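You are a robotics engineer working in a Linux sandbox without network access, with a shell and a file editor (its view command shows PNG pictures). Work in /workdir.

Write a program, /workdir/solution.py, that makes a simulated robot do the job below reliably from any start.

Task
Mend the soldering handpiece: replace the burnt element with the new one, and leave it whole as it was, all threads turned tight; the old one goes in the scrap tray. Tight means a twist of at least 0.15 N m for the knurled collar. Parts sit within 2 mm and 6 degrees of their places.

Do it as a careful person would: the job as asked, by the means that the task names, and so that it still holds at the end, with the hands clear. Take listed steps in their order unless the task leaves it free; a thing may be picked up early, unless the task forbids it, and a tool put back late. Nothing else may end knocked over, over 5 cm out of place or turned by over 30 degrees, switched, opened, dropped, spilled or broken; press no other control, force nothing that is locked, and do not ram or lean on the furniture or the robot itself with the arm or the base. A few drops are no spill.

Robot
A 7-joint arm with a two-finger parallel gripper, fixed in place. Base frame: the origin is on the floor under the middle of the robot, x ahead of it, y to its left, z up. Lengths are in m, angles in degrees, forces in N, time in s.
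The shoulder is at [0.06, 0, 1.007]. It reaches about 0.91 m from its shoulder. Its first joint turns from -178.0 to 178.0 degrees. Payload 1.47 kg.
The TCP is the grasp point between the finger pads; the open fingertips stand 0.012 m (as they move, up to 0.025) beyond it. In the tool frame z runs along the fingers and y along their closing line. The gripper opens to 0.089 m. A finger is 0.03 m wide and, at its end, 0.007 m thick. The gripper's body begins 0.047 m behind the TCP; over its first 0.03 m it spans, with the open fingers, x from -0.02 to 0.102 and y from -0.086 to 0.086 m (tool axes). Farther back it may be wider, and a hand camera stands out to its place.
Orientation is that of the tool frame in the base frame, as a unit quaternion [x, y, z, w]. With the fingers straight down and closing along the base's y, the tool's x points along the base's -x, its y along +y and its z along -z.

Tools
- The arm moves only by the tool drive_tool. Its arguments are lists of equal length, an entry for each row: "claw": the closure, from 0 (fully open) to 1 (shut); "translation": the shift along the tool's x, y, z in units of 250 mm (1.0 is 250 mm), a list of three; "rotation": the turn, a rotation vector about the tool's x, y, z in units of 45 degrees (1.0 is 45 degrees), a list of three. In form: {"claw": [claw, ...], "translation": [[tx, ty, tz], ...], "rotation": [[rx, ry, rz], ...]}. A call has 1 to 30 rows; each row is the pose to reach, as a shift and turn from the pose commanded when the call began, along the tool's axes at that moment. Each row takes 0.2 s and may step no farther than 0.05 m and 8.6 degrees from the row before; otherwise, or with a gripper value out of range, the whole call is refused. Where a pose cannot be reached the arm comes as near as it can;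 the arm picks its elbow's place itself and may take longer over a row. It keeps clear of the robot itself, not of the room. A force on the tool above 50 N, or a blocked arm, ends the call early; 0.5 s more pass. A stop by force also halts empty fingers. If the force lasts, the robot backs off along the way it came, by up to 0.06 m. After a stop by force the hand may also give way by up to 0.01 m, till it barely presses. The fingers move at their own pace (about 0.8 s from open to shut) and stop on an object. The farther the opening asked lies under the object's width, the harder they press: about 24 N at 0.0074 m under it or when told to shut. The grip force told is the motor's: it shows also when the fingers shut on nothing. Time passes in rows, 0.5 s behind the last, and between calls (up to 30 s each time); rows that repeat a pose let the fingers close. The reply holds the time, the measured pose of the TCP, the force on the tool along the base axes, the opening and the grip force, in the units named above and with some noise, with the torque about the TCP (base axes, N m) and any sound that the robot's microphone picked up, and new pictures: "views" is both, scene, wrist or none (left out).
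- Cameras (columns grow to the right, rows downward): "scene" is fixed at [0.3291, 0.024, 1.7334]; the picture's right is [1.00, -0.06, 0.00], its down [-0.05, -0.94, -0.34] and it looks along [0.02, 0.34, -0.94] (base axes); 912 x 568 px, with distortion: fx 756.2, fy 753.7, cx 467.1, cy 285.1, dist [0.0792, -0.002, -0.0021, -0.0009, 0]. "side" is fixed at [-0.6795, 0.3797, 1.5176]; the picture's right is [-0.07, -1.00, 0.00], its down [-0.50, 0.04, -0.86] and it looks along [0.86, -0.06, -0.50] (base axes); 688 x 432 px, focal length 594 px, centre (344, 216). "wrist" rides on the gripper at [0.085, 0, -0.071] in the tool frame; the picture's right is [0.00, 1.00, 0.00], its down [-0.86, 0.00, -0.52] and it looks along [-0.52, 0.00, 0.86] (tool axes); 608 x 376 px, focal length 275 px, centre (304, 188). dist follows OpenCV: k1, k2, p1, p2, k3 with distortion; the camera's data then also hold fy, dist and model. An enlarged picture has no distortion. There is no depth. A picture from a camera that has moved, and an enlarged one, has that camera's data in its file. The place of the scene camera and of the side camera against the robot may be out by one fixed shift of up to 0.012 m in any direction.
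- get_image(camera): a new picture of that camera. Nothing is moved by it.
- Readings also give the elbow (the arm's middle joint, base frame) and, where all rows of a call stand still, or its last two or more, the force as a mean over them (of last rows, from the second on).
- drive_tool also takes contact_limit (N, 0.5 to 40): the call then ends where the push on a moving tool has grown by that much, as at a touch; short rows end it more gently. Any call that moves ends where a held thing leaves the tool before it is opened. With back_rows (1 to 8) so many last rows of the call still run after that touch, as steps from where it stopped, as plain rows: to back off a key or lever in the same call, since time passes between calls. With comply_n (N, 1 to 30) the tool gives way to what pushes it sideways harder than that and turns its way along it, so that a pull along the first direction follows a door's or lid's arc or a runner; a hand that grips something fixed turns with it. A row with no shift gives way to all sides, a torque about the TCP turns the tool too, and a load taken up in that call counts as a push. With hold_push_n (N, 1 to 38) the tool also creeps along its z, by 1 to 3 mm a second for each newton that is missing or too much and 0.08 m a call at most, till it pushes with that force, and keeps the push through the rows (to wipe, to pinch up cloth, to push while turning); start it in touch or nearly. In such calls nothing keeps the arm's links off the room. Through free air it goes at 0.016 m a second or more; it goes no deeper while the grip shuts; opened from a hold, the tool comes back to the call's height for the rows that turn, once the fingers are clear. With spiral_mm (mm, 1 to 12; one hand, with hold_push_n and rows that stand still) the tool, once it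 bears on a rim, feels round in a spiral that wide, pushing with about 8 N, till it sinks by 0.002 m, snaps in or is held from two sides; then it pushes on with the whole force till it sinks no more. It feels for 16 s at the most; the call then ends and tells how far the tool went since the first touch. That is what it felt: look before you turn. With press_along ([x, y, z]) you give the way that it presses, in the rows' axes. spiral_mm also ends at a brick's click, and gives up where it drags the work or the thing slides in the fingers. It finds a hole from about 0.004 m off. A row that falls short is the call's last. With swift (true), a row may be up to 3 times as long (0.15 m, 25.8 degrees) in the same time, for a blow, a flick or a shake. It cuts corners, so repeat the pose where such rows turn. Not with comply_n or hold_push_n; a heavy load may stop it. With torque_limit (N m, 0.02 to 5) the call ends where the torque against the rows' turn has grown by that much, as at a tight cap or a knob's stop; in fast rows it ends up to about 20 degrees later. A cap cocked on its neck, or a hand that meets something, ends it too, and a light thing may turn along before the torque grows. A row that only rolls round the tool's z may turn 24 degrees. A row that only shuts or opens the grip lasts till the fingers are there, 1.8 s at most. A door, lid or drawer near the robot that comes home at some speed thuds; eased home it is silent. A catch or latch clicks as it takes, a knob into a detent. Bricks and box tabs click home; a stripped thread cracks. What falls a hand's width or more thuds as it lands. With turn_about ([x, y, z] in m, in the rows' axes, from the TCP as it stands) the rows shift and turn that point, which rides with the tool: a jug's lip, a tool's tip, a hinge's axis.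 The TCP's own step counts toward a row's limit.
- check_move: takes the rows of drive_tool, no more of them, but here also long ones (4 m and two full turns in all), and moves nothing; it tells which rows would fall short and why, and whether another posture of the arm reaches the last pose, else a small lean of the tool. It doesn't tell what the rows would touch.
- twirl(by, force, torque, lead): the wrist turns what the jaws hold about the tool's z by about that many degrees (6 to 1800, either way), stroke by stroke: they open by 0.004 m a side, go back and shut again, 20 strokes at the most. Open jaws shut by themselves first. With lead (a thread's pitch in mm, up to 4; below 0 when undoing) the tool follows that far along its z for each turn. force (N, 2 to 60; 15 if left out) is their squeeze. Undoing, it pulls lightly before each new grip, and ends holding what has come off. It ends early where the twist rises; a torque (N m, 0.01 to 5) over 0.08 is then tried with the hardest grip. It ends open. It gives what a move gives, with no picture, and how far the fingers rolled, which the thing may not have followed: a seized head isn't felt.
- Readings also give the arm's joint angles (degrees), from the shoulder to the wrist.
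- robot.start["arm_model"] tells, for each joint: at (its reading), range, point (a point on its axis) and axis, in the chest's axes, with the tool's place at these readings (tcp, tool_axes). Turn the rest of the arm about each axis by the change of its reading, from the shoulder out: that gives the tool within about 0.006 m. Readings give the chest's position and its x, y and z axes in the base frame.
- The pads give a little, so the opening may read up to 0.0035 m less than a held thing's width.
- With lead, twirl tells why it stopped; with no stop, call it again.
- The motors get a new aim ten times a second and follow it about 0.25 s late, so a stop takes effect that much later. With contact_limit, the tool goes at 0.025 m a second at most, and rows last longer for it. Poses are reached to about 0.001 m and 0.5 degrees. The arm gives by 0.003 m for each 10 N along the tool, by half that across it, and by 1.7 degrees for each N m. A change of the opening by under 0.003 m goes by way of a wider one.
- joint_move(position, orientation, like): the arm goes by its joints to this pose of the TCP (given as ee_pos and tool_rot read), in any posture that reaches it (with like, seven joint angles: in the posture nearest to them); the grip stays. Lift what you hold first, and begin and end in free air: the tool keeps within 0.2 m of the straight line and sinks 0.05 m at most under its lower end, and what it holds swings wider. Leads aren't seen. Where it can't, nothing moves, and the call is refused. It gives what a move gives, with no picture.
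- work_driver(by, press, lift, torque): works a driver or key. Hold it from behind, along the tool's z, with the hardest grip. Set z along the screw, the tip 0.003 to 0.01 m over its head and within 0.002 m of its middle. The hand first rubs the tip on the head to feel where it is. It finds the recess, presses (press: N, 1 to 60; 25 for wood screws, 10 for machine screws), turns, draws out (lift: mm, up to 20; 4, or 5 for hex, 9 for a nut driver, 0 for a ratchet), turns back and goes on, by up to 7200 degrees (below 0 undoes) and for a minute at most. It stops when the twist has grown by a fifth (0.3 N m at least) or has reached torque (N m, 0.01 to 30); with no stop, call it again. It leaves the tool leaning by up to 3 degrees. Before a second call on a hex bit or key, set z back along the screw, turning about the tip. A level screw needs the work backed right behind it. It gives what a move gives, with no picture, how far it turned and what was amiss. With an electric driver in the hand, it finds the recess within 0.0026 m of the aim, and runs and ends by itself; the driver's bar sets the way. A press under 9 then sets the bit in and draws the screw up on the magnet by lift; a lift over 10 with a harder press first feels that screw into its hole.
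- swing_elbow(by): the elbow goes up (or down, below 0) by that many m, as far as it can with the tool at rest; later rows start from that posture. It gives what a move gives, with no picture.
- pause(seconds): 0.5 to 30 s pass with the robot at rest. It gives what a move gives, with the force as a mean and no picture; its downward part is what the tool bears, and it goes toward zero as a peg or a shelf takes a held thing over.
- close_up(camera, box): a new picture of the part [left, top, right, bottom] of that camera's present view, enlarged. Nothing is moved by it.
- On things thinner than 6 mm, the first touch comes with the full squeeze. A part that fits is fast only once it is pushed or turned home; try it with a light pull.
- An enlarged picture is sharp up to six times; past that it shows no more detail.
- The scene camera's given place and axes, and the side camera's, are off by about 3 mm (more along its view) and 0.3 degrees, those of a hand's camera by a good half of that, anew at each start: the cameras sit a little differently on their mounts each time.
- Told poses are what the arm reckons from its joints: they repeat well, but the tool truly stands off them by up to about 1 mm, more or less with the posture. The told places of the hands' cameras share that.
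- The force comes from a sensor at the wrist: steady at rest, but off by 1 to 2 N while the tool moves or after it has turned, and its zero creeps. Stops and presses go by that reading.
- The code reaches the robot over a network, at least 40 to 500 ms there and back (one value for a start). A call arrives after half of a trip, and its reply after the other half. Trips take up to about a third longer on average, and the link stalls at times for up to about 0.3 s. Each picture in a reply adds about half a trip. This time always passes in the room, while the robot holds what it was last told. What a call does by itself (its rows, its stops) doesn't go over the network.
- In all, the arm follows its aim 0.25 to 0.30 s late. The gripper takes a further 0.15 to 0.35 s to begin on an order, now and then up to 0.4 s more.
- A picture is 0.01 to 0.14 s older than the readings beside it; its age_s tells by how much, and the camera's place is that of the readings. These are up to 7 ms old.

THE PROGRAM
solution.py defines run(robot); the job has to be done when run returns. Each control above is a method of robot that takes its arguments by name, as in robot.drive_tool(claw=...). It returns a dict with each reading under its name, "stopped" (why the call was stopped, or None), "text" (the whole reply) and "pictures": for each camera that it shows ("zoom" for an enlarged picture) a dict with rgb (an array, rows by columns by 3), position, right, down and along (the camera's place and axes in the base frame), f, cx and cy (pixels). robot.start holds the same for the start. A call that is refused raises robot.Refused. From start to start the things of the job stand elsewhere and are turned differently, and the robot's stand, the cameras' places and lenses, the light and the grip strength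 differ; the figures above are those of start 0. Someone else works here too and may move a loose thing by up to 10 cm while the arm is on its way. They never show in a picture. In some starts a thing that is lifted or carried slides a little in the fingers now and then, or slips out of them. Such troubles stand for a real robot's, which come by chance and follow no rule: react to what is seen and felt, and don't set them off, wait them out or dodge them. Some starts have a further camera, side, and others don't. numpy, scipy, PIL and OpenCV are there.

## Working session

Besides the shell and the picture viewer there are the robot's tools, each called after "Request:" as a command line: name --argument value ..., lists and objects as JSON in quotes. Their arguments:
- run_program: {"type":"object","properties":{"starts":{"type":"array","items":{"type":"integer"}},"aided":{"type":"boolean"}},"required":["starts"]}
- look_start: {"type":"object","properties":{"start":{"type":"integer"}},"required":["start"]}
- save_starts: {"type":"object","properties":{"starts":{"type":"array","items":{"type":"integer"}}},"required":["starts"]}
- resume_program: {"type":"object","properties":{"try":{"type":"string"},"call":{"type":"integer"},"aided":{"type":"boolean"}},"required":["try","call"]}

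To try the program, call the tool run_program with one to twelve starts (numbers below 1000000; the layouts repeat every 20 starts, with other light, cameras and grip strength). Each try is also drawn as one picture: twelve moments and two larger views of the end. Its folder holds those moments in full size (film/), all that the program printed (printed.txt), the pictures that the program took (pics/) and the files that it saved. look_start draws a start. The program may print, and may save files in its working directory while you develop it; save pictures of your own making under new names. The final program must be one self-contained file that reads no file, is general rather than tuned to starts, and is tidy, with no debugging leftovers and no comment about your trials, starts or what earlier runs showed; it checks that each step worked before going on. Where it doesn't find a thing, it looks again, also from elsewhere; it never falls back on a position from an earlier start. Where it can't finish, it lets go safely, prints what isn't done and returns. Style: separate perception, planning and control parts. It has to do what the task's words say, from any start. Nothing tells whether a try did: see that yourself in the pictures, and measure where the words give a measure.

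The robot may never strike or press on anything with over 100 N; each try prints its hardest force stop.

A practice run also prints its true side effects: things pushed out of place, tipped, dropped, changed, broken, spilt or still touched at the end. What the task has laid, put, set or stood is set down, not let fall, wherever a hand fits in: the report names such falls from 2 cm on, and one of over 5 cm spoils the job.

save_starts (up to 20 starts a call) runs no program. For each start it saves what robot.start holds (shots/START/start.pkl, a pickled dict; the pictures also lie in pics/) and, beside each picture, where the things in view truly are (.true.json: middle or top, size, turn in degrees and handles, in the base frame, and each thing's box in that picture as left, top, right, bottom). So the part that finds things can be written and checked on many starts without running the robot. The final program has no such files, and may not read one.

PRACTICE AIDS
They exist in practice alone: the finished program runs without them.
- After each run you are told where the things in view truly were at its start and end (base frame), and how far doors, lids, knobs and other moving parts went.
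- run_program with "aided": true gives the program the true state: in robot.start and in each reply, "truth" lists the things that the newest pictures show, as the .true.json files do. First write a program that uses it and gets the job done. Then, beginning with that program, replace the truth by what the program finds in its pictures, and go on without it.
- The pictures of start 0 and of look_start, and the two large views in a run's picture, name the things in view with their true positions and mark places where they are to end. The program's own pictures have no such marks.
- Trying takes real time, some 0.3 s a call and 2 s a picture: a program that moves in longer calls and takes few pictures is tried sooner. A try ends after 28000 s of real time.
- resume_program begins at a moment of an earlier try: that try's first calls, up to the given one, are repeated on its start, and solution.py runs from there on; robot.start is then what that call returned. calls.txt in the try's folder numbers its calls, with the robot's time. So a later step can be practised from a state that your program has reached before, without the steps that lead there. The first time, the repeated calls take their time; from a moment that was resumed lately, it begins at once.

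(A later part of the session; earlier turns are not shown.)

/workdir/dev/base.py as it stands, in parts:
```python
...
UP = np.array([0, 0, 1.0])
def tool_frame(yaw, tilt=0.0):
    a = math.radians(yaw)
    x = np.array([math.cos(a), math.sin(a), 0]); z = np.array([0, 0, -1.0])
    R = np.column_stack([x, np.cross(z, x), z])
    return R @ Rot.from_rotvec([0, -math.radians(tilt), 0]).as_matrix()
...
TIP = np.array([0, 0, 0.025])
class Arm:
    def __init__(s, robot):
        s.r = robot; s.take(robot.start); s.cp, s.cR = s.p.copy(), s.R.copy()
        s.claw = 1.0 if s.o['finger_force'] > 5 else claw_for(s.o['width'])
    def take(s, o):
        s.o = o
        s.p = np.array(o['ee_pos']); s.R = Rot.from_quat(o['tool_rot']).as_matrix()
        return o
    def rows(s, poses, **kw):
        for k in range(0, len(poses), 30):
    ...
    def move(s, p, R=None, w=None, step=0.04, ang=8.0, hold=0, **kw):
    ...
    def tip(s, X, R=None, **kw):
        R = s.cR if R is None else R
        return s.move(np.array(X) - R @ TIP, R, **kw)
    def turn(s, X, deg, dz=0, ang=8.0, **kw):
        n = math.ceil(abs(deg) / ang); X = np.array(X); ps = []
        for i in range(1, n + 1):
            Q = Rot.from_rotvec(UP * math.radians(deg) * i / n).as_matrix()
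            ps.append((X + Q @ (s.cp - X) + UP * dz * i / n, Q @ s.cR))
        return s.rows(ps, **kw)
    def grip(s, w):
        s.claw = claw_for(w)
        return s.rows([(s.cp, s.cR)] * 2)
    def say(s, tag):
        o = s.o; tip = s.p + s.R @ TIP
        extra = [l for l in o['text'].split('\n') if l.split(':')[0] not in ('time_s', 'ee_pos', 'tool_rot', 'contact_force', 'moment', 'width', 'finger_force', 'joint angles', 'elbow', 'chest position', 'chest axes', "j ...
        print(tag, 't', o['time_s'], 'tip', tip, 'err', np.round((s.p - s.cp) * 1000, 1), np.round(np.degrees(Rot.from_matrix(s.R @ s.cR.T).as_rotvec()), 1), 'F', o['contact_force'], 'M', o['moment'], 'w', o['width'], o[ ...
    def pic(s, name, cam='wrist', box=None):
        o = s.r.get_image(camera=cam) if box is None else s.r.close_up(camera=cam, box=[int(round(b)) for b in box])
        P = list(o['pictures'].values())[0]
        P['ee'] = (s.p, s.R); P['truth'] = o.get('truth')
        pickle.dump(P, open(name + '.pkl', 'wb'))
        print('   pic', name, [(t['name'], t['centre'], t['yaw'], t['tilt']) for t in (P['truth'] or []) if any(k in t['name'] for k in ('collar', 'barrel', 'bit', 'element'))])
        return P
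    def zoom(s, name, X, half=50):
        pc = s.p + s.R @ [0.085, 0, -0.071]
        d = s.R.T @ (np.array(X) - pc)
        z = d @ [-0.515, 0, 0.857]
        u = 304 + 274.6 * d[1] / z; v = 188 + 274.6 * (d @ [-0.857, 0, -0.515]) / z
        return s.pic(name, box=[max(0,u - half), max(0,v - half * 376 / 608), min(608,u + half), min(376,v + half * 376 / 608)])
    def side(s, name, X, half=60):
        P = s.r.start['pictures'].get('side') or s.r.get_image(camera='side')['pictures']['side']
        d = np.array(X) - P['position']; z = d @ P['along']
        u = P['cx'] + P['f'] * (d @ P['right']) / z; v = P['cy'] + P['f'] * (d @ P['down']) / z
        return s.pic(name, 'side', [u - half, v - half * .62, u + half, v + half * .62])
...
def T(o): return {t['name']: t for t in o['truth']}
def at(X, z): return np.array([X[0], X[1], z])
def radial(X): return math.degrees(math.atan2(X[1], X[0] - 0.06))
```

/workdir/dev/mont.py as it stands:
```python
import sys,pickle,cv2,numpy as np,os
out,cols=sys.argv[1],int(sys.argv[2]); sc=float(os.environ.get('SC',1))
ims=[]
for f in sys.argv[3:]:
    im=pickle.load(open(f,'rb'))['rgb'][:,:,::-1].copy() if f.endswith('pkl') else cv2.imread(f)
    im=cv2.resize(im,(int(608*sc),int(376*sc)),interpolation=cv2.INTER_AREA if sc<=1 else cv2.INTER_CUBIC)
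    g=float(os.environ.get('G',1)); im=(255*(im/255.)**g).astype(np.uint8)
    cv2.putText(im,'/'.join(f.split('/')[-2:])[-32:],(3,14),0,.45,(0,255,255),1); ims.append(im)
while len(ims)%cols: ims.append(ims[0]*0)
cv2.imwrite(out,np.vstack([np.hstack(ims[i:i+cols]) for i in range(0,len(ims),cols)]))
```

```bash
cd /workdir; cut -c1-260 runs/004_start0/printed.txt
```

```text
over t 2.3 tip [0.4286 0.3705 1.0199] err [ 0.7 -0.4 -0.1] [-0.2  0.2  0.1] F [-0.4, -0.2, 0.5] M [-0.02, -0.06, -0.01] w 0.0301 0.1 q [57, 9, -13, 93, 2, 78, -92]
over t 3.6 tip [0.4279 0.371  0.9602] err [-0.1  0.1  0.2] [-0.2  0.1 -0. ] F [0.4, 0.1, 0.1] M [-0.03, 0.04, 0.0] w 0.0301 0.0 q [57, 10, -12, 102, 2, 68, -92]
down t 7.3 tip [0.428  0.3711 0.8847] err [ 0.1  0.2 -0.3] [-0.3  0.1 -0. ] F [0.0, 0.1, 0.0] M [0.0, 0.0, 0.0] w 0.0301 0.1 q [60, 14, -15, 110, 4, 57, -93]
grip t 9.1 tip [0.4281 0.3711 0.8849] err [ 0.1  0.2 -0.1] [-0.2  0.1 -0. ] F [0.1, 0.1, 0.1] M [0.02, -0.01, 0.0] w 0.0144 23.8 q [60, 14, -15, 110, 4, 57, -93] mean force: [0.09, 0.07, 0.16]
open t 10.7 tip [0.4281 0.3711 0.8849] err [ 0.1  0.2 -0.1] [-0.2  0.1 -0. ] F [0.0, 0.0, 0.0] M [0.01, 0.0, 0.0] w 0.0304 0.0 q [60, 14, -15, 110, 4, 57, -93] mean force: [0.05, -0.03, 0.07]
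over t 15.2 tip [0.4281 0.3709 0.9599] err [ 0.2  0.  -0.1] [-0.1  0.3  0.2] F [-0.2, 0.4, 0.2] M [-0.06, -0.04, 0.0] w 0.0304 0.1 q [62, 10, -18, 102, 4, 69, -3]
down t 19.0 tip [0.4279 0.3712 0.8852] err [-0.1  0.3  0.2] [-0.1  0.1  0.3] F [0.1, -0.1, -0.1] M [0.01, 0.01, 0.0] w 0.0304 0.0 q [65, 14, -22, 110, 6, 57, -5]
grip t 20.8 tip [0.4284 0.3707 0.8849] err [ 0.4 -0.2 -0.1] [-0.1  0.1  0.2] F [1.5, -1.7, 0.1] M [-0.02, -0.05, -0.03] w 0.0144 24.0 q [65, 14, -22, 110, 6, 57, -5] mean force: [0.79, -0.96, 0.11]
open t 22.6 tip [0.4277 0.3711 0.8849] err [-0.3  0.2 -0.1] [-0.1  0.1  0.2] F [0.0, -0.3, 0.0] M [0.04, 0.0, -0.01] w 0.0304 0.0 q [65, 14, -22, 110, 6, 57, -4] mean force: [0.43, -0.67, 0.06]
over t 26.9 tip [0.4283 0.3711 0.96  ] err [0.3 0.1 0. ] [0.  0.1 0.1] F [0.0, -0.1, -0.1] M [0.02, 0.0, -0.01] w 0.0304 0.1 q [72, 11, -30, 102, 6, 68, 86]
down t 30.7 tip [0.4284 0.3711 0.8848] err [ 0.4  0.1 -0.2] [0.  0.1 0.2] F [0.1, 0.2, 0.0] M [-0.03, 0.01, 0.0] w 0.0304 0.0 q [71, 15, -28, 110, 8, 57, 84]
grip t 32.3 tip [0.4285 0.371  0.8847] err [ 0.5  0.  -0.3] [0.  0.1 0.2] F [0.3, 0.3, 0.0] M [0.0, 0.01, 0.0] w 0.0144 23.6 q [71, 15, -28, 110, 8, 57, 84] mean force: [0.22, 0.24, 0.03]
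open t 33.9 tip [0.4285 0.371  0.8847] err [ 0.5  0.  -0.3] [0.  0.1 0.2] F [0.3, 0.3, 0.0] M [-0.04, 0.04, 0.0] w 0.0304 0.0 q [71, 15, -28, 110, 8, 57, 84] mean force: [0.2, 0.24, 0.0]
lean t 37.2 tip [0.4278 0.3715 0.9595] err [-0.1  0.6 -0.5] [-0.2  0.1 -0.1] F [-0.1, -0.1, 0.1] M [0.01, -0.01, 0.02] w 0.0416 0.1 q [80, 2, -23, 118, -34, 55, 90]
down t 42.4 tip [0.428  0.3707 0.8478] err [ 0.1 -0.2 -0.2] [-0.1  0.2 -0.3] F [0.2, 0.0, -0.1] M [-0.01, 0.02, -0.01] w 0.0416 0.0 q [82, 13, -28, 125, -37, 39, 98]
   pic w0 [('copper soldering bit', [0.428, 0.371, 0.91], -45.0, 0), ('steel barrel', [0.428, 0.371, 0.885], -45.0, 0), ('new element', [0.232, 0.402, 0.787], -52.0, 0), ('knurled collar', [0.428, 0.371, 0.853], -45.0, 0)]
   pic s0 [('copper soldering bit', [0.428, 0.371, 0.91], -45.0, 0), ('steel barrel', [0.428, 0.371, 0.885], -45.0, 0), ('new element', [0.232, 0.402, 0.787], -52.0, 0), ('knurled collar', [0.428, 0.371, 0.853], -45.0, 0)]
grip t 44.9 tip [0.428  0.3706 0.8481] err [ 0.1 -0.3  0.1] [-0.1  0.2 -0.3] F [0.3, -0.5, 0.5] M [-0.07, 0.01, 0.0] w 0.0281 24.0 q [82, 13, -28, 125, -37, 39, 98] mean force: [0.01, -0.38, 0.27]
turn5 t 45.9 tip [0.428  0.3704 0.8483] err [ 0.  -0.4  0.3] [-0.3  0.1 -0.2] F [-0.3, -1.6, 0.2] M [-0.06, 0.02, -0.06] w 0.0281 24.2 q [81, 11, -28, 127, -39, 36, 95]
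turn5 t 46.9 tip [0.428  0.3704 0.8482] err [ 0.1 -0.5  0.2] [-0.3  0.1  0.1] F [-0.4, -1.3, 0.1] M [-0.04, 0.03, -0.03] w 0.0281 23.9 q [80, 10, -28, 130, -41, 32, 91]
turn5 t 47.9 tip [0.428  0.3703 0.8482] err [-0.  -0.5  0.1] [-0.3 -0.  -0.1] F [-0.2, -2.4, 0.1] M [-0.08, 0.04, -0.06] w 0.0281 23.8 q [79, 9, -28, 131, -43, 29, 88]
turn5 t 48.9 tip [0.428  0.37   0.8482] err [-0.1 -1.   0.1] [-0.2 -0.1  0. ] F [-0.3, -2.1, 0.0] M [-0.03, 0.0, -0.06] w 0.0281 24.3 q [78, 8, -28, 133, -45, 25, 84]
turned t 52.3 tip [0.429  0.37   0.8486] err [ 1.  -0.9  0.6] [-0.1 -0.1  0.1] F [0.2, -3.8, 1.1] M [-0.09, -0.04, 0.02] w 0.0281 24.3 q [19, 12, 17, 125, 40, 40, -100]
pull t 53.8 tip [0.429  0.37   0.8487] err [ 1.  -0.9 -1.3] [-0.1 -0.1  0.1] F [1.8, -2.7, -3.3] M [-0.07, -0.18, -0.02] w 0.0281 23.9 q [19, 12, 17, 125, 40, 40, -100] mean force: [1.73, -3.02, -2.9]
back t 60.8 tip [0.4279 0.371  0.8472] err [-0.   0.  -0.8] [-0.1  0.2 -0. ] F [0.1, 0.1, 0.2] M [0.01, 0.02, 0.0] w 0.04 0.0 q [80, 13, -27, 125, -37, 39, 98]
   pic s1 [('copper soldering bit', [0.428, 0.371, 0.91], -45.0, 0), ('steel barrel', [0.428, 0.371, 0.885], -45.0, 0), ('new element', [0.232, 0.402, 0.787], -52.0, 0), ('knurled collar', [0.428, 0.371, 0.853], 75.0, 0)]
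grip t 62.9 tip [0.4277 0.3706 0.8474] err [-0.2 -0.4 -0.6] [-0.1  0.2  0.1] F [-0.2, -1.1, 0.5] M [0.02, 0.01, -0.03] w 0.0281 23.9 q [80, 12, -27, 125, -37, 39, 98] mean force: [-0.14, -0.49, 0.45]
turned t 66.8 tip [0.4292 0.37   0.8482] err [ 1.1 -0.9  0.2] [-0.1 -0.4  0.2] F [0.5, -3.6, 0.3] M [-0.09, -0.19, -0.03] w 0.0281 24.2 q [19, 12, 18, 125, 40, 40, -100]
pull t 68.2 tip [0.4291 0.37   0.8482] err [ 1.  -0.9 -1.8] [-0.1 -0.2  0. ] F [1.9, -2.9, -3.5] M [-0.1, -0.18, -0.04] w 0.0281 24.0 q [19, 12, 18, 125, 40, 40, -100] mean force: [2.03, -2.74, -3.64]
back t 74.6 tip [0.4277 0.3715 0.8479] err [-0.3  0.5 -0.1] [ 0.1  0.1 -0.1] F [0.4, 0.2, 0.6] M [-0.02, 0.07, -0.02] w 0.04 0.1 q [79, 12, -25, 125, -38, 39, 99]
   pic s2 [('copper soldering bit', [0.428, 0.371, 0.91], -45.0, 0), ('steel barrel', [0.428, 0.371, 0.885], -45.0, 0), ('new element', [0.232, 0.402, 0.787], -52.0, 0), ('knurled collar', [0.428, 0.371, 0.854], -164.0, 0)]
grip t 76.7 tip [0.4274 0.3706 0.848 ] err [-0.5 -0.3  0. ] [-0.1  0.2 -0.2] F [-0.9, -2.6, 0.8] M [0.04, 0.01, -0.03] w 0.0281 23.7 q [79, 12, -25, 125, -38, 39, 99] mean force: [-0.35, -1.01, 0.62]
turned t 80.5 tip [0.4292 0.3694 0.8486] err [ 1.1 -1.5  0.6] [-0.  -0.2  0. ] F [-0.6, -3.9, 1.8] M [-0.11, -0.09, 0.02] w 0.0281 24.4 q [19, 12, 17, 125, 40, 40, -100]
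pull t 81.9 tip [0.4292 0.3695 0.8486] err [ 1.1 -1.4 -1.4] [-0.1 -0.1 -0. ] F [0.9, -4.2, -1.8] M [-0.1, -0.09, 0.02] w 0.0281 24.0 q [19, 12, 17, 125, 40, 40, -100] mean force: [0.54, -4.49, -1.59]
back t 89.5 tip [0.4284 0.3712 0.8478] err [ 0.4  0.1 -0.3] [ 0.2 -0.1  0.2] F [0.0, 0.3, 0.4] M [-0.04, 0.03, -0.02] w 0.04 0.0 q [78, 12, -24, 125, -38, 39, 99]
   pic s3 [('copper soldering bit', [0.428, 0.371, 0.91], -45.0, 0), ('steel barrel', [0.428, 0.371, 0.885], -45.0, 0), ('new element', [0.232, 0.402, 0.787], -52.0, 0), ('knurled collar', [0.428, 0.371, 0.854], -43.0, 0)]
grip t 91.5 tip [0.4293 0.3702 0.8479] err [ 1.3 -0.8 -0.2] [ 0. -0.  0.] F [-1.0, -2.3, 1.2] M [-0.02, 0.03, -0.04] w 0.0281 23.6 q [78, 12, -24, 125, -38, 39, 99] mean force: [-0.64, -1.29, 0.97]
turned t 95.3 tip [0.4286 0.3714 0.8481] err [0.7 0.3 0. ] [0.3 0.2 0. ] F [0.2, 2.9, 1.9] M [-0.02, 0.08, 0.0] w 0.0281 23.8 q [21, 12, 15, 125, 41, 40, -101]
pull t 96.7 tip [0.4286 0.3713 0.8481] err [ 0.7  0.3 -2. ] [ 0.2  0.4 -0.2] F [2.1, 4.0, -1.8] M [-0.01, 0.05, -0.03] w 0.0281 24.3 q [21, 12, 15, 125, 41, 40, -101] mean force: [2.12, 3.97, -1.69]
back t 103.9 tip [0.4278 0.3713 0.8477] err [-0.2  0.3 -0.3] [-0.1  0.1  0.2] F [0.0, 0.0, 0.3] M [0.0, 0.01, 0.0] w 0.04 0.1 q [79, 12, -25, 125, -38, 39, 98]
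   pic s4 [('copper soldering bit', [0.428, 0.371, 0.91], -45.0, 0), ('steel barrel', [0.428, 0.371, 0.885], -45.0, 0), ('new element', [0.232, 0.402, 0.787], -52.0, 0), ('knurled collar', [0.428, 0.371, 0.855], 77.0, 0)]
grip t 106.0 tip [0.4277 0.3707 0.8476] err [-0.2 -0.2 -0.4] [-0.4  0.1  0.2] F [-0.2, -1.3, 0.9] M [-0.2, 0.06, -0.04] w 0.0281 23.9 q [79, 12, -25, 125, -38, 39, 98] mean force: [-0.37, -0.77, 0.55]
turned t 109.9 tip [0.4291 0.3697 0.8485] err [ 1.1 -1.2  0.5] [-0.2 -0.1 -0. ] F [0.5, -3.1, 1.7] M [-0.16, 0.12, -0.01] w 0.0281 24.1 q [17, 12, 19, 125, 39, 40, -100]
pull t 111.3 tip [0.4291 0.3696 0.8485] err [ 1.1 -1.2 -1.5] [-0.3 -0.   0. ] F [2.1, -2.6, -2.3] M [-0.11, 0.1, 0.0] w 0.0281 23.7 q [17, 12, 19, 125, 39, 40, -99] mean force: [2.13, -2.41, -2.36]
back t 117.9 tip [0.4277 0.3712 0.8478] err [-0.2  0.3 -0.2] [-0.1  0.2 -0.2] F [-0.1, 0.3, 0.2] M [-0.04, 0.0, -0.02] w 0.04 0.0 q [78, 12, -24, 125, -38, 39, 99]
   pic s5 [('copper soldering bit', [0.428, 0.371, 0.91], -45.0, 0), ('steel barrel', [0.428, 0.371, 0.885], -45.0, 0), ('new element', [0.232, 0.402, 0.787], -52.0, 0), ('knurled collar', [0.428, 0.371, 0.855], -163.0, 0)]
grip t 120.0 tip [0.4277 0.3707 0.8474] err [-0.2 -0.2 -0.6] [-0.2  0.2 -0. ] F [-0.3, -1.1, 0.4] M [-0.05, 0.03, -0.05] w 0.0281 24.5 q [78, 12, -24, 125, -38, 39, 98] mean force: [-0.26, -0.48, 0.47]
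turned t 123.9 tip [0.4291 0.3699 0.8481] err [ 1.1 -1.   0.1] [-0.1 -0.  -0.1] F [0.5, -2.4, 0.2] M [-0.12, 0.11, 0.0] w 0.0281 23.7 q [16, 12, 20, 125, 39, 39, -100]
pull t 125.3 tip [0.4292 0.3699 0.8481] err [ 1.1 -1.  -1.9] [-0.2 -0.1 -0.2] F [2.2, -1.7, -1.9] M [-0.14, 0.18, 0.01] w 0.0281 24.1 q [16, 12, 20, 125, 39, 40, -99] mean force: [1.82, -2.01, -1.73]
back t 131.9 tip [0.4277 0.3719 0.8477] err [-0.3  0.8 -0.3] [-0.   0.1  0.2] F [0.2, 0.2, 0.2] M [-0.03, 0.03, -0.01] w 0.04 0.0 q [76, 12, -22, 125, -39, 39, 99]
   pic s6 [('copper soldering bit', [0.428, 0.371, 0.91], -45.0, 0), ('steel barrel', [0.428, 0.371, 0.885], -45.0, 0), ('new element', [0.232, 0.402, 0.787], -52.0, 0), ('knurled collar', [0.428, 0.371, 0.856], -42.0, 0)]
grip t 134.0 tip [0.4275 0.3709 0.8476] err [-0.5 -0.1 -0.4] [-0.1  0.1  0.1] F [-0.8, -1.9, 0.4] M [-0.08, 0.04, -0.06] w 0.0281 24.3 q [76, 12, -22, 125, -38, 39, 99] mean force: [-0.48, -0.84, 0.58]
turned t 137.8 tip [0.4291 0.3695 0.8486] err [ 1.  -1.3  0.6] [-0.3 -0.2 -0. ] F [-1.4, -4.5, 2.5] M [-0.09, 0.19, 0.04] w 0.0281 23.8 q [17, 12, 20, 125, 39, 40, -99]
pull t 139.2 tip [0.4291 0.3695 0.8485] err [ 1.  -1.3 -1.4] [-0.5 -0.2 -0.1] F [0.5, -3.8, -1.6] M [-0.11, 0.1, 0.03] w 0.0281 23.9 q [17, 12, 20, 125, 39, 40, -99] mean force: [0.44, -3.8, -1.53]
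back t 146.1 tip [0.4279 0.3713 0.8477] err [-0.1  0.3 -0.3] [-0.1  0.1 -0. ] F [-0.1, 0.1, 0.4] M [-0.03, 0.02, -0.02] w 0.04 0.0 q [78, 12, -24, 125, -38, 39, 99]
   pic s7 [('copper soldering bit', [0.428, 0.371, 0.91], -45.0, 0), ('steel barrel', [0.428, 0.371, 0.885], -45.0, 0), ('new element', [0.232, 0.402, 0.787], -52.0, 0), ('knurled collar', [0.428, 0.371, 0.856], 78.0, 0)]
grip t 148.0 tip [0.4277 0.3705 0.8477] err [-0.2 -0.4 -0.3] [-0.2  0.1 -0. ] F [-0.3, -1.7, 0.5] M [-0.06, 0.05, -0.03] w 0.0281 23.3 q [78, 12, -24, 125, -38, 39, 99] mean force: [-0.18, -0.8, 0.51]
turned t 151.8 tip [0.4291 0.3697 0.8484] err [ 1.1 -1.2  0.4] [-0.1 -0.2  0.2] F [0.6, -3.3, 1.9] M [-0.08, 0.17, 0.03] w 0.0281 24.3 q [16, 12, 20, 125, 39, 40, -100]
pull t 153.2 tip [0.4291 0.3697 0.8484] err [ 1.1 -1.2 -1.6] [-0.2 -0.1  0.2] F [2.2, -2.3, -2.0] M [-0.08, 0.15, 0.01] w 0.0281 23.5 q [16, 12, 20, 125, 39, 40, -100] mean force: [2.13, -2.14, -2.04]
back t 159.6 tip [0.4284 0.3715 0.8467] err [ 0.4  0.5 -1.4] [-0.1 -0.  -0. ] F [0.4, 0.0, 0.4] M [0.01, 0.08, 0.0] w 0.04 0.1 q [78, 13, -24, 125, -38, 39, 99]
   pic s8 [('copper soldering bit', [0.428, 0.371, 0.91], -45.0, 0), ('steel barrel', [0.428, 0.371, 0.885], -45.0, 0), ('new element', [0.232, 0.402, 0.787], -52.0, 0), ('knurled collar', [0.428, 0.371, 0.857], -161.0, 0)]
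```

```bash
cd /workdir && python3 - <<'EOF'
s=open('dev/base.py').read()
s=s.replace("""print(tag, 't', o['time_s'], 'tip', tip, 'err', np.round((s.p - s.cp) * 1000, 1), np.round(np.degrees(Rot.from_matrix(s.R @ s.cR.T).as_rotvec()), 1), 'F', o['contact_force'], 'M', o['moment'], 'w', o['width'], o['finger_force'], 'q', [round(q) for q in o['joint angles']], *extra)""",
"""print(tag, 'z %.4f' % tip[2], 'err', np.round((s.p - s.cp) * 1000, 1), 'F', o['contact_force'], 'Mz', o['moment'][2], 'w', o['width'], o['finger_force'], *[e[:200] for e in extra if not e.startswith('mean')])""")
s=s.replace("""[(t['name'], t['centre'], t['yaw'], t['tilt']) for t in (P['truth'] or []) if any(k in t['name'] for k in ('collar', 'barrel', 'bit', 'element'))])""",
"""*['%s %s y%d t%d' % (t['name'][:5], t['centre'], t['yaw'], t['tilt']) for t in (P['truth'] or []) if any(k in t['name'] for k in s.watch)])""")
s=s.replace("class Arm:","class Arm:\n    watch = ('collar',)")
open('dev/base.py','w').write(s)
EOF
cat > dev/e4.py <<'EOF'
def run(robot):
    a = Arm(robot); t = T(robot.start)
    H = np.array(t['knurled collar']['centre']) + [0.0004, -0.0004, 0]; r = radial(H)
    E = np.array(t['new element']['centre']); y = math.radians(t['new element']['yaw'] + 90)
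    u = np.array([math.cos(y), math.sin(y), 0]); peg = [E + u * 0.16 / 3 * i for i in range(4)]
    a.tip(at(H, 1.02), tool_frame(r + 90), w=0.042)
    a.tip(at(H, 0.96), tool_frame(r - 75, -30), w=0.042)
    z = 0.849
    a.tip(at(H, z), contact_limit=3); a.say('down')
    for k in range(14):
        a.grip(0)
        a.turn(H, 150, dz=0.000625); z += 0.000625
        if k > 4:
            a.move(a.cp + UP * 0.002, hold=2); a.say('pull%d' % k)
            if (a.cp - a.p)[2] < 0.0007: break
            a.move(a.cp - UP * 0.002)
        a.grip(0.04)
        a.turn(H, -150)
    a.side('c0', H)
    a.tip(at(H, 0.90), contact_limit=6); a.say('lift')
    a.tip(at(H, 0.965)); a.pic('c1'); a.zoom('c2', at(H, 0.965))
    R = tool_frame(radial(peg[3]), -30)
    a.tip(at(peg[3], 0.965), R); a.tip(at(peg[3], 0.79)); a.zoom('c3', at(peg[3], 0.78))
    a.tip(at(peg[3], 0.75), contact_limit=3, step=0.002); a.say('park')
    a.side('c4', at(peg[3], 0.77))
    a.grip(0.042); a.tip(at(peg[3], 0.8)); a.zoom('c5', at(peg[3], 0.76)); a.tip(at(peg[3], 0.96))
    R = tool_frame(130)
    for name, zg, foot, P in (('barrel', 0.895, 0.852, peg[2]), ('bit', 0.90, 0.882, peg[1])):
        a.watch = (name,)
        a.tip(at(H, 0.96), R, w=0.03); a.zoom(name + '0', at(H, 0.88), 80)
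        a.tip(at(H, zg), contact_limit=4); a.grip(0); a.say('grip ' + name)
        a.tip(at(H, zg + 0.02), contact_limit=15); a.say('lift')
        top = 0.95 + zg - foot
        a.tip(at(H, top)); a.tip(at(P, top)); a.tip(at(P, 0.785 + zg - foot), hold=2)
        a.zoom(name + '1', at(P, 0.785), 70); a.side(name + '2', at(P, 0.8))
        a.tip(at(P, 0.75 + zg - foot), contact_limit=3, step=0.002); a.say('park')
        a.grip(0.03); a.tip(at(P, 0.84)); a.zoom(name + '3', at(P, 0.785), 80); a.tip(at(P, 0.96))
    a.watch = ('element',)
    a.tip(at(H, 0.96), R, w=0.03); a.zoom('el0', at(H, 0.88), 80); a.side('el1', H)
EOF
cat dev/base.py dev/e4.py > solution.py
```

```text
(no output)
```

Request:
run_program --starts '[0]' --aided true

```text
start 0: the program ran to its end; ended at 233 s after 103 calls; force stops 0; side effects: none; picture: runs/005_start0/film.png
truly, at the start (base frame, m): copper soldering bit middle [0.428, 0.371, 0.91], turned -45.0 degrees; steel barrel middle [0.428, 0.371, 0.885], turned -45.0 degrees; new element middle [0.232, 0.402, 0.787], turned -52.0 degrees; knurled collar middle [0.428, 0.371, 0.853], turned -45.0 degrees; scrap top [0.523, 0.28, 0.744], turned -14.0 degrees; black peg rest middle [0.295, 0.451, 0.756], turned -52.0 degrees
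truly, at the end (base frame, m): steel barrel middle [0.315, 0.468, 0.785], turned -44.0 degrees; new element middle [0.232, 0.402, 0.787], turned -52.0 degrees; knurled collar middle [0.356, 0.502, 0.76], turned 105.0 degrees; burnt element middle [0.428, 0.371, 0.875], turned -45.0 degrees; scrap top [0.523, 0.28, 0.744], turned -14.0 degrees; scrap tray middle [0.523, 0.28, 0.754], turned -14.0 degrees; leaflet middle [0.636, 0.479, 0.873], turned -46.0 degrees; black peg rest middle [0.295, 0.451, 0.756], turned -52.0 degrees; repaired tuner middle [0.72, 0.164, 0.749], turned -50.0 degrees; remote control middle [0.608, 0.049, 0.748], turned -41.0 degrees
down z 0.8489 err [-0.1  0.2 -0.2] F [-0.2, 0.1, 0.0] Mz 0.0 w 0.0419 0.0
pull5 z 0.8529 err [ 0.6 -0.2 -1.8] F [3.4, 1.2, -1.7] Mz -0.06 w 0.0272 24.1
pull6 z 0.8534 err [ 0.3  0.4 -2. ] F [3.4, 4.6, -3.6] Mz -0.03 w 0.0268 24.2
pull7 z 0.8541 err [ 0.4  0.  -2. ] F [1.1, 0.5, -5.3] Mz 0.0 w 0.0268 23.5
pull8 z 0.8550 err [ 0.9 -0.6 -1.7] F [2.3, -2.0, -1.8] Mz 0.03 w 0.0272 23.7
pull9 z 0.8564 err [ 0.5 -0.2 -0.8] F [0.9, -1.9, -0.1] Mz 0.0 w 0.0268 23.9
pull10 z 0.8576 err [-0.4  0.3 -0.3] F [0.6, -0.2, 0.0] Mz 0.03 w 0.0272 24.2
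   pic c0 knurl [0.427, 0.371, 0.861] y167 t4
lift z 0.9001 err [0.  0.1 0. ] F [-0.2, 0.2, -0.2] Mz 0.0 w 0.0272 24.4
   pic c1 knurl [0.427, 0.371, 0.969] y167 t3
   pic c2 knurl [0.427, 0.371, 0.968] y167 t3
   pic c3 knurl [0.356, 0.501, 0.794] y106 t3
park z 0.7591 err [-0.5  0.   0. ] F [-0.1, -0.1, 0.3] Mz 0.0 w 0.0272 24.0 stopped in row 19: the force on the tool changed by as much as was asked; the commanded pose now lies on the row's line, as far along as the tool got
   pic c4 knurl [0.356, 0.501, 0.763] y106 t3
   pic c5 knurl [0.356, 0.502, 0.76] y105 t0
   pic barrel0 steel [0.427, 0.371, 0.885] y-44 t0
grip barrel z 0.8951 err [0.  0.3 0.1] F [-0.1, -0.1, 0.2] Mz 0.0 w 0.0144 23.8
lift z 0.9149 err [-0.1  0.3 -0.1] F [0.1, 0.1, -0.6] Mz 0.0 w 0.0144 23.9
   pic barrel1 steel [0.315, 0.468, 0.818] y-44 t0
   pic barrel2 steel [0.315, 0.468, 0.818] y-44 t0
park z 0.7952 err [0.2 0.3 0. ] F [0.3, 0.0, 0.6] Mz 0.01 w 0.0144 23.9 stopped in row 18: the force on the tool changed by as much as was asked; the commanded pose now lies on the row's line, as far along as the tool got
   pic barrel3 steel [0.315, 0.468, 0.785] y-43 t0
   pic bit0 coppe [0.428, 0.372, 0.91] y-45 t0
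grip bit z 0.9000 err [0.  0.5 0. ] F [-0.1, 0.0, 0.1] Mz 0.0 w 0.0101 24.2
lift z 0.9197 err [-0.4  0.4 -0.3] F [0.1, 0.1, -0.5] Mz -0.01 w 0.0101 23.6
   pic bit1 coppe [0.273, 0.435, 0.813] y-45 t0
   pic bit2 coppe [0.273, 0.435, 0.813] y-45 t0
park z 0.7836 err [0.2 0.1 0. ] F [0.3, 0.1, 0.0] Mz 0.0 w 0.0101 23.8 stopped in row 12: the force on the tool changed by as much as was asked; the commanded pose now lies on the row's line, as far along as the tool got
   pic bit3 coppe [0.273, 0.435, 0.78] y-39 t0
   pic el0 new e [0.232, 0.402, 0.787] y-52 t0 burnt [0.428, 0.371, 0.875] y-45 t0
   pic el1 new e [0.232, 0.402, 0.787] y-52 t0 burnt [0.428, 0.371, 0.875] y-45 t0
```

```bash
cd /workdir && R=runs/005_start0; head -14 $R/printed.txt | cut -c1-200; G=0.7 python3 dev/mont.py m.png 3 $R/c[0-5].pkl $R/barrel[013].pkl $R/bit[013].pkl $R/el?.pkl
```

```text
down z 0.8489 err [-0.1  0.2 -0.2] F [-0.2, 0.1, 0.0] Mz 0.0 w 0.0419 0.0
pull5 z 0.8529 err [ 0.6 -0.2 -1.8] F [3.4, 1.2, -1.7] Mz -0.06 w 0.0272 24.1
pull6 z 0.8534 err [ 0.3  0.4 -2. ] F [3.4, 4.6, -3.6] Mz -0.03 w 0.0268 24.2
pull7 z 0.8541 err [ 0.4  0.  -2. ] F [1.1, 0.5, -5.3] Mz 0.0 w 0.0268 23.5
pull8 z 0.8550 err [ 0.9 -0.6 -1.7] F [2.3, -2.0, -1.8] Mz 0.03 w 0.0272 23.7
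pull9 z 0.8564 err [ 0.5 -0.2 -0.8] F [0.9, -1.9, -0.1] Mz 0.0 w 0.0268 23.9
pull10 z 0.8576 err [-0.4  0.3 -0.3] F [0.6, -0.2, 0.0] Mz 0.03 w 0.0272 24.2
   pic c0 knurl [0.427, 0.371, 0.861] y167 t4
lift z 0.9001 err [0.  0.1 0. ] F [-0.2, 0.2, -0.2] Mz 0.0 w 0.0272 24.4
   pic c1 knurl [0.427, 0.371, 0.969] y167 t3
   pic c2 knurl [0.427, 0.371, 0.968] y167 t3
   pic c3 knurl [0.356, 0.501, 0.794] y106 t3
park z 0.7591 err [-0.5  0.   0. ] F [-0.1, -0.1, 0.3] Mz 0.0 w 0.0272 24.0 stopped in row 19: the force on the tool changed by as much as was asked; the commanded pose now lies on the row's line, as 
   pic c4 knurl [0.356, 0.501, 0.763] y106 t3
```

View /workdir/m.png

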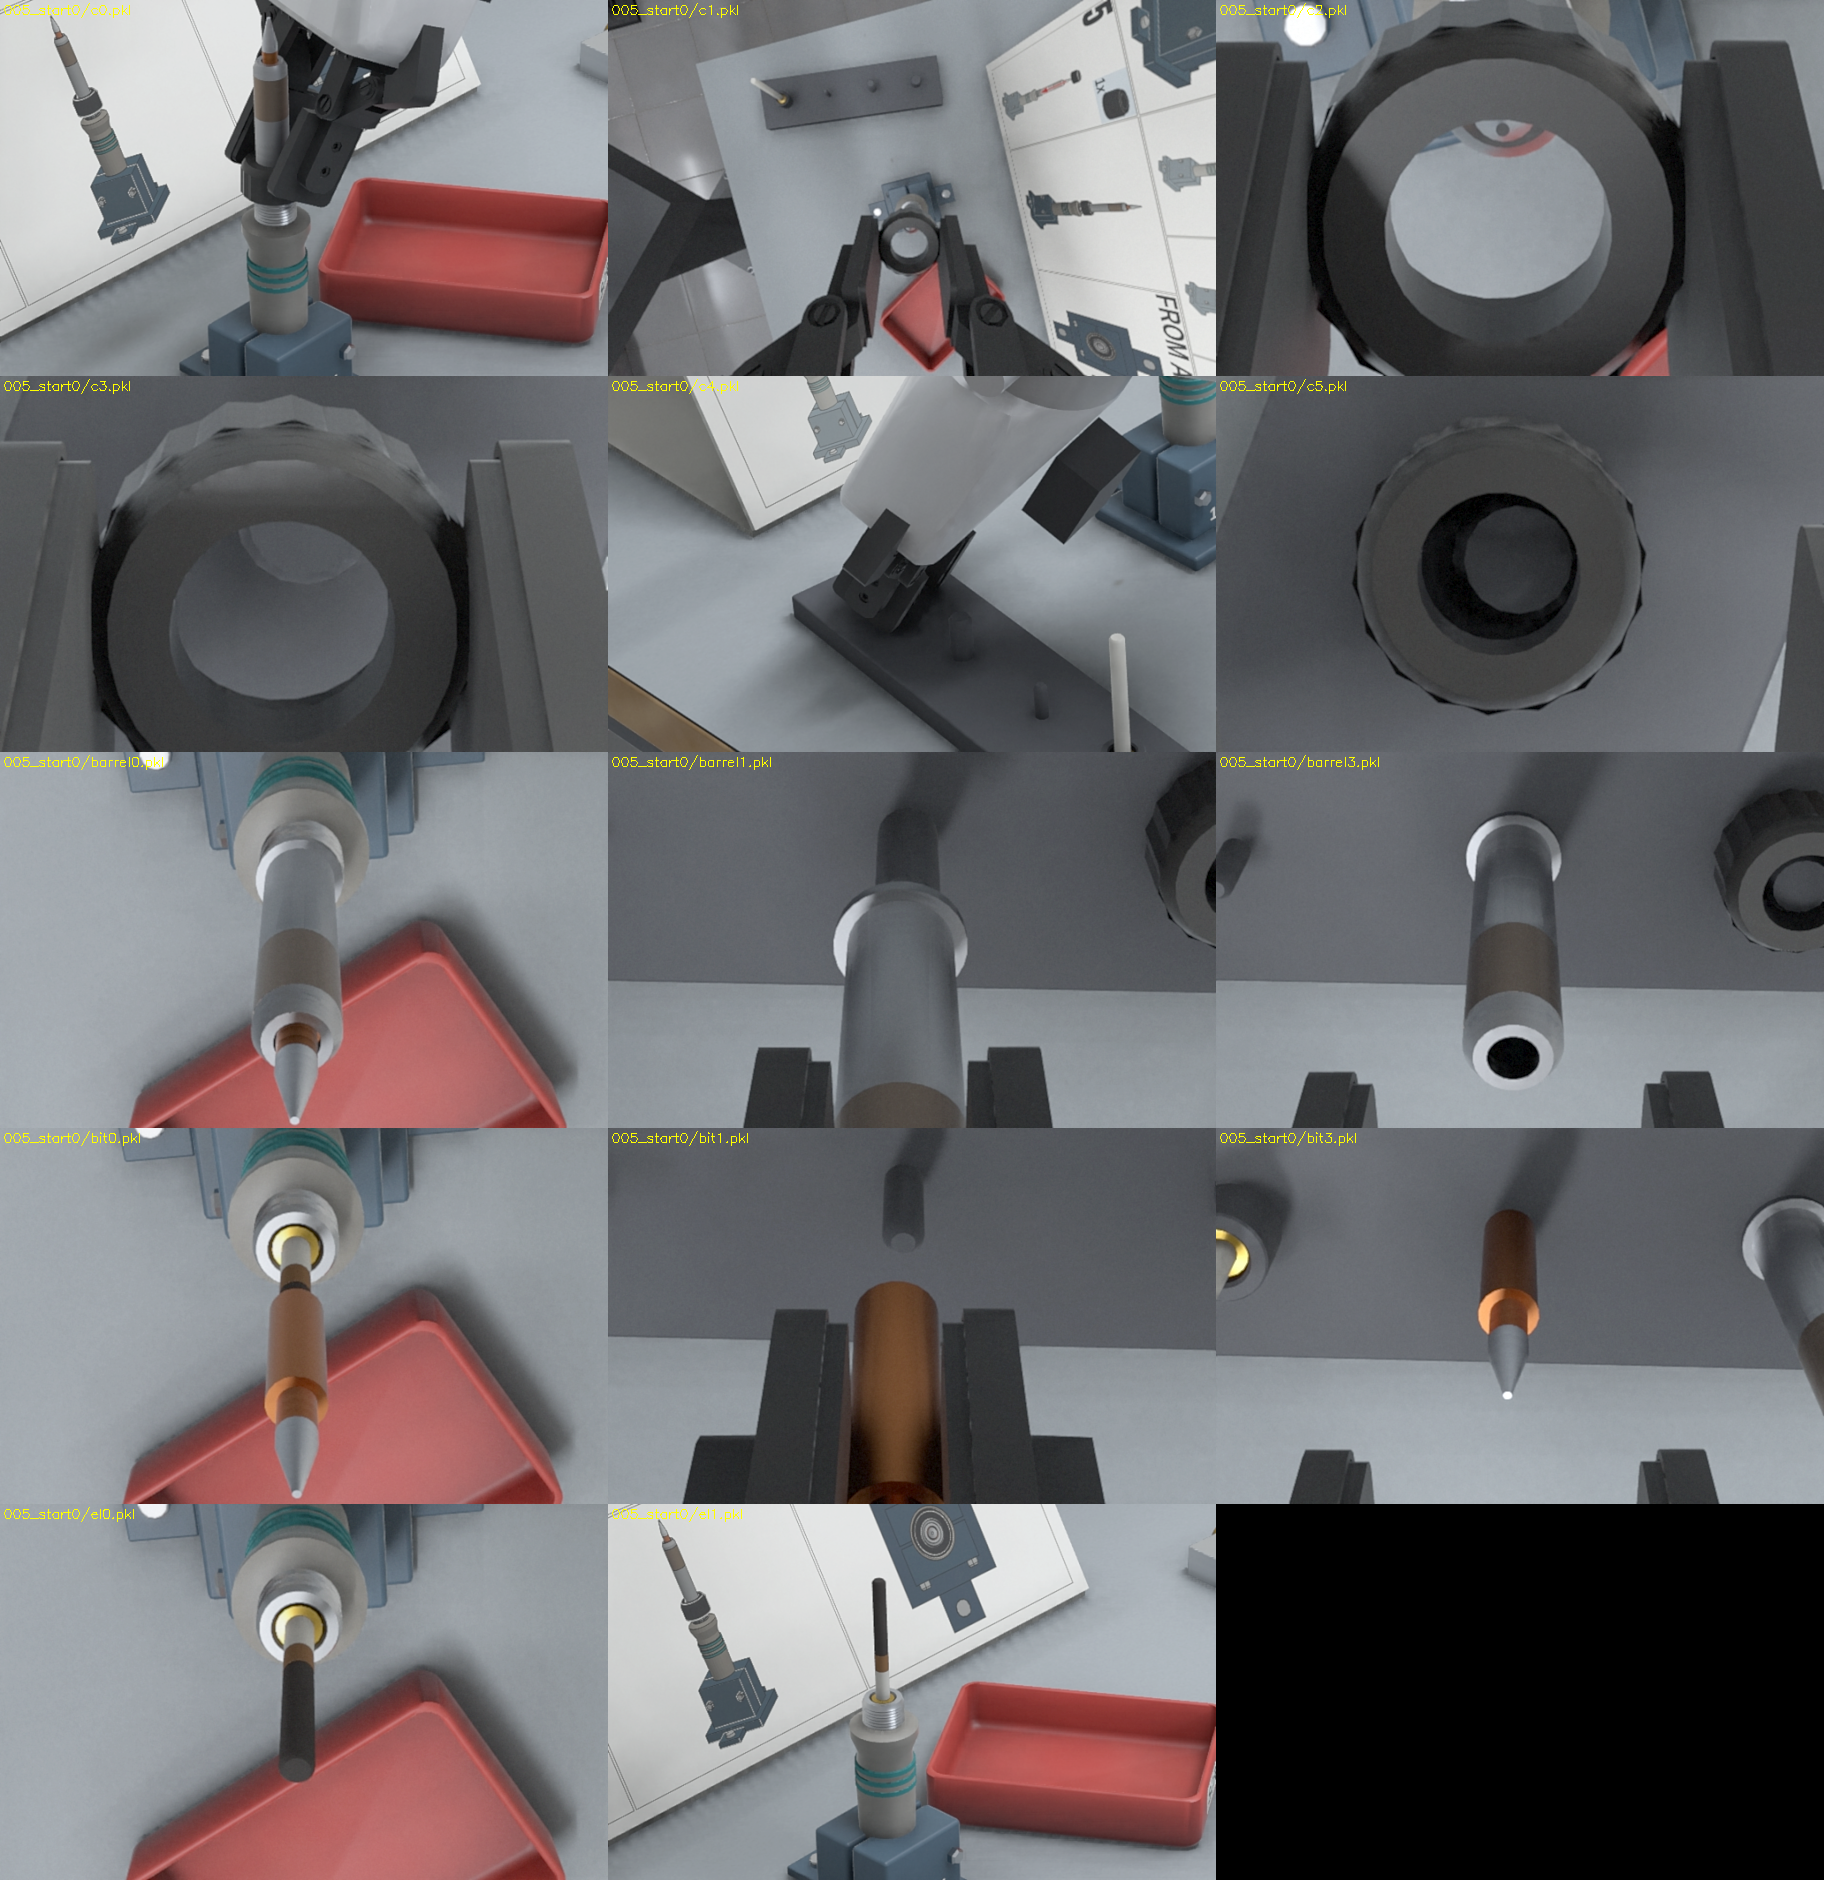

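```bash
cd /workdir && cat > dev/e5.py <<'EOF'
def run(robot):
    a = Arm(robot)
    H = np.array([0.4284, 0.3706, 0]); r = radial(H)
    E = np.array([0.232, 0.402, 0]); y = math.radians(38)
    u = np.array([math.cos(y), math.sin(y), 0]); peg = [E + u * 0.16 / 3 * i for i in range(4)]
    S = np.array([0.523, 0.28, 0]); sy = 76
    a.watch = ('burnt',)
    a.tip(at(H, 0.95), tool_frame(r + 100, 40), w=0.025)
    a.pic('hand0', 'side'); a.pic('hand1', 'scene')
    a.tip(at(H, 0.885), contact_limit=3); a.grip(0); a.say('grip old')
    a.tip(at(H, 0.905), contact_limit=20); a.say('pull')
    a.tip(at(H, 0.96)); a.tip(at(S, 0.96), tool_frame(sy, -35)); a.tip(at(S, 0.79))
    a.tip(at(S, 0.745), contact_limit=2, step=0.002); a.say('lay'); a.side('t0', at(S, .77)); a.grip(0.025); a.tip(at(S, 0.96)); a.zoom('t1', at(S, .75), 100)
    R = tool_frame(130)
    for name, zg, foot, P, entry in (('new el', 0.885, 0.84, peg[0], 0.852), ('bit', 0.90, 0.882, peg[1], 0.91), ('barrel', 0.895, 0.852, peg[2], 0.938)):
        a.watch = (name,); h = zg - foot
        a.tip(at(P, 0.96), R, w=0.025); a.tip(at(P, 0.83))
        a.tip(at(P, 0.752 + h), contact_limit=4); a.grip(0); a.say('grip ' + name)
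        a.tip(at(P, 0.78 + h), contact_limit=15); a.say('lift')
        top = 0.95 + h
        a.tip(at(P, top)); a.tip(at(H, top)); a.tip(at(H, entry + 0.005 + h), hold=2)
        a.zoom(name + '1', at(H, entry), 70)
        a.tip(at(H, zg - 0.003), contact_limit=3, step=0.002); a.say('seat')
        a.move(a.cp - UP * 0.003, hold=2); a.say('push')
        a.move(a.cp + UP * 0.003)
        a.grip(0.025); a.tip(at(H, 0.96)); a.zoom(name + '3', at(H, 0.88), 80)
    a.watch = ('collar',)
    P = peg[3] + [-0.001, 0.001, 0]
    R = tool_frame(radial(P), -25); off = R @ [0.006, 0, 0]
    a.tip(at(P, 0.96) + off, R, w=0.045); a.tip(at(P, 0.78) + off)
    a.tip(at(P, 0.75) + off, contact_limit=3, step=0.002); a.say('plate'); print(off)
    a.move(a.cp + UP * 0.001); a.grip(0); a.say('grip collar'); a.zoom('c0', at(P, 0.76))
    a.tip(at(P, 0.96) + off)
    R = tool_frame(r + 75, -25); off = R @ [0.006, 0, 0]
    a.tip(at(H, 0.96) + off, R); a.zoom('c1', at(H, 0.96))
    a.tip(at(H, 0.845) + off, contact_limit=3); a.say('collar on'); a.side('c2', at(H, .86))
    for k in range(13):
        if k: a.grip(0)
        a.turn(H, -150, dz=-0.000625 - (0.001 if k == 0 else 0), torque_limit=0.2); a.say('turn%d' % k)
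        st = a.o['stopped']
        if k in (0, 1, 5) or st: a.side('c3', at(H, .86))
        if st: break
        a.grip(0.04)
        a.turn(H, 150)
    for k in range(4):
        a.turn(H, -1.5); a.take(robot.pause(seconds=0.5)); a.say('more')
    a.side('c4', at(H, .86))
    a.grip(0.04); a.say('open')
    a.move(a.cp + UP * 0.12)
EOF
cat dev/base.py dev/e5.py > solution.py
```

```text
(no output)
```

Request:
resume_program --try "005_start0" --call 103 --aided true

```text
start 0: the program ran to its end; ended at 508 s after 134 calls; force stops 0; side effects: none; picture: runs/006_start0/film.png
truly, at the start (base frame, m): copper soldering bit middle [0.428, 0.371, 0.91], turned -45.0 degrees; steel barrel middle [0.428, 0.371, 0.885], turned -45.0 degrees; new element middle [0.232, 0.402, 0.787], turned -52.0 degrees; knurled collar middle [0.428, 0.371, 0.853], turned -45.0 degrees; scrap top [0.523, 0.28, 0.744], turned -14.0 degrees; black peg rest middle [0.295, 0.451, 0.756], turned -52.0 degrees
truly, at the end (base frame, m): copper soldering bit middle [0.428, 0.371, 0.91], turned -3.0 degrees; steel barrel middle [0.428, 0.371, 0.885], turned -56.0 degrees; knurled collar middle [0.428, 0.371, 0.853], turned 0.0 degrees; burnt element middle [0.525, 0.289, 0.748], turned 60.0 degrees; scrap top [0.523, 0.28, 0.744], turned -14.0 degrees; scrap tray middle [0.523, 0.28, 0.754], turned -14.0 degrees; leaflet middle [0.636, 0.479, 0.873], turned -46.0 degrees; black peg rest middle [0.295, 0.451, 0.756], turned -52.0 degrees; repaired tuner middle [0.72, 0.164, 0.749], turned -50.0 degrees; remote control middle [0.608, 0.049, 0.748], turned -41.0 degrees
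truly, parts that move: white return box inner wall turns from 90 (shut) to 0 (open) degrees: -0 at the start, -0 to -0 on the way, -0 at the end; white return box wall top turns from 90 (shut) to 0 (open) degrees: -0 at the start, -0 to -0 on the way, -0 at the end; white return box front wall turns from 90 (shut) to 0 (open) degrees: -0 at the start, -0 to -0 on the way, -0 at the end; white return box left front ear turns from 90 (shut) to 0 (open) degrees: -0 at the start, -0 to -0 on the way, -0 at the end; white return box right front ear turns from 90 (shut) to 0 (open) degrees: -0 at the start, -0 to -0 on the way, -0 at the end
7: the force on the tool changed by as much as was asked; the commanded pose now lies on the row's line, as far along as the tool got
push z 0.8950 err [0.2 1.1 3. ] F [-1.0, -1.4, 5.1] Mz 0.0 w 0.0144 24.3
   pic barrel3 steel [0.428, 0.371, 0.885] y-43 t0
plate z 0.7568 err [-0.1  0.1  0. ] F [0.1, 0.3, 0.6] Mz -0.01 w 0.0445 0.2 stopped in row 16: the force on the tool changed by as much as was asked; the commanded pose now lies on the row's line, as far along as the tool got
[0.0028 0.0047 0.0025]
grip collar z 0.7578 err [1.2 0.1 0.1] F [0.0, -0.2, 0.2] Mz -0.01 w 0.0272 23.9
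   pic c0 knurl [0.356, 0.502, 0.761] y105 t2
   pic c1 knurl [0.428, 0.37, 0.964] y165 t1
collar on z 0.8624 err [0.2 0.4 0. ] F [0.1, -0.1, 1.0] Mz 0.0 w 0.0272 23.6 stopped in row 3: the force on the tool changed by as much as was asked; the commanded pose now lies on the row's line, as far along as the tool got
   pic c2 knurl [0.428, 0.371, 0.864] y165 t1
turn0 z 0.8612 err [ 0.  -0.1  0.4] F [0.1, 0.1, 3.3] Mz 0.0 w 0.0272 24.2
   pic c3 knurl [0.426, 0.372, 0.864] y15 t2
turn1 z 0.8613 err [ 0.2 -0.3  1. ] F [0.2, 1.6, 3.3] Mz 0.04 w 0.0268 23.5
   pic c3 knurl [0.428, 0.371, 0.858] y-132 t0
turn2 z 0.8613 err [-0.3 -0.1  1.7] F [-1.1, 0.3, 4.9] Mz 0.03 w 0.0265 23.7
turn3 z 0.8612 err [ 0.  -0.2  2.1] F [-1.1, -0.5, 4.7] Mz 0.03 w 0.0265 23.9
turn4 z 0.8609 err [ 0.1 -0.2  2.5] F [-0.8, -1.4, 6.0] Mz 0.03 w 0.0265 23.9
turn5 z 0.8608 err [ 0.  -0.2  3. ] F [-1.3, -1.7, 6.1] Mz 0.04 w 0.0265 24.2
   pic c3 knurl [0.428, 0.371, 0.856] y-14 t0
turn6 z 0.8607 err [-0.1 -0.2  3.6] F [-1.4, -2.2, 7.7] Mz 0.02 w 0.0265 23.7
turn7 z 0.8600 err [-0.5  0.1  3.5] F [-1.3, -0.9, 5.6] Mz 0.01 w 0.0265 24.1
turn8 z 0.8563 err [-0.6  0.3  0.4] F [-1.2, 1.5, 0.2] Mz 0.0 w 0.0268 23.4
turn9 z 0.8558 err [-0.6  0.   0.5] F [-0.2, 1.3, 2.8] Mz 0.02 w 0.0268 23.8
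turn10 z 0.8552 err [0. 0. 0.] F [-1.6, -0.5, 0.6] Mz -0.19 w 0.0268 23.6 stopped in row 15: the torque grew by the amount asked; the commanded pose is now the measured one
   pic c3 knurl [0.428, 0.371, 0.853] y1 t0
more z 0.8552 err [-0.1 -0.1  0.1] F [-0.7, -0.5, 0.3] Mz 0.17 w 0.0268 23.5
more z 0.8552 err [-0.1 -0.1  0.1] F [-2.5, 0.0, 0.1] Mz 0.14 w 0.0268 24.1
more z 0.8553 err [-0.1  0.   0.1] F [0.0, 0.3, 0.1] Mz 0.17 w 0.0268 24.0
more z 0.8556 err [-0.2  0.2  0.5] F [-2.1, 0.4, -0.1] Mz 0.21 w 0.0265 23.7
   pic c4 knurl [0.428, 0.371, 0.853] y0 t0
open z 0.8560 err [ 0.9 -0.1  0.8] F [-0.9, -0.2, 0.2] Mz 0.01 w 0.04 0.0
```

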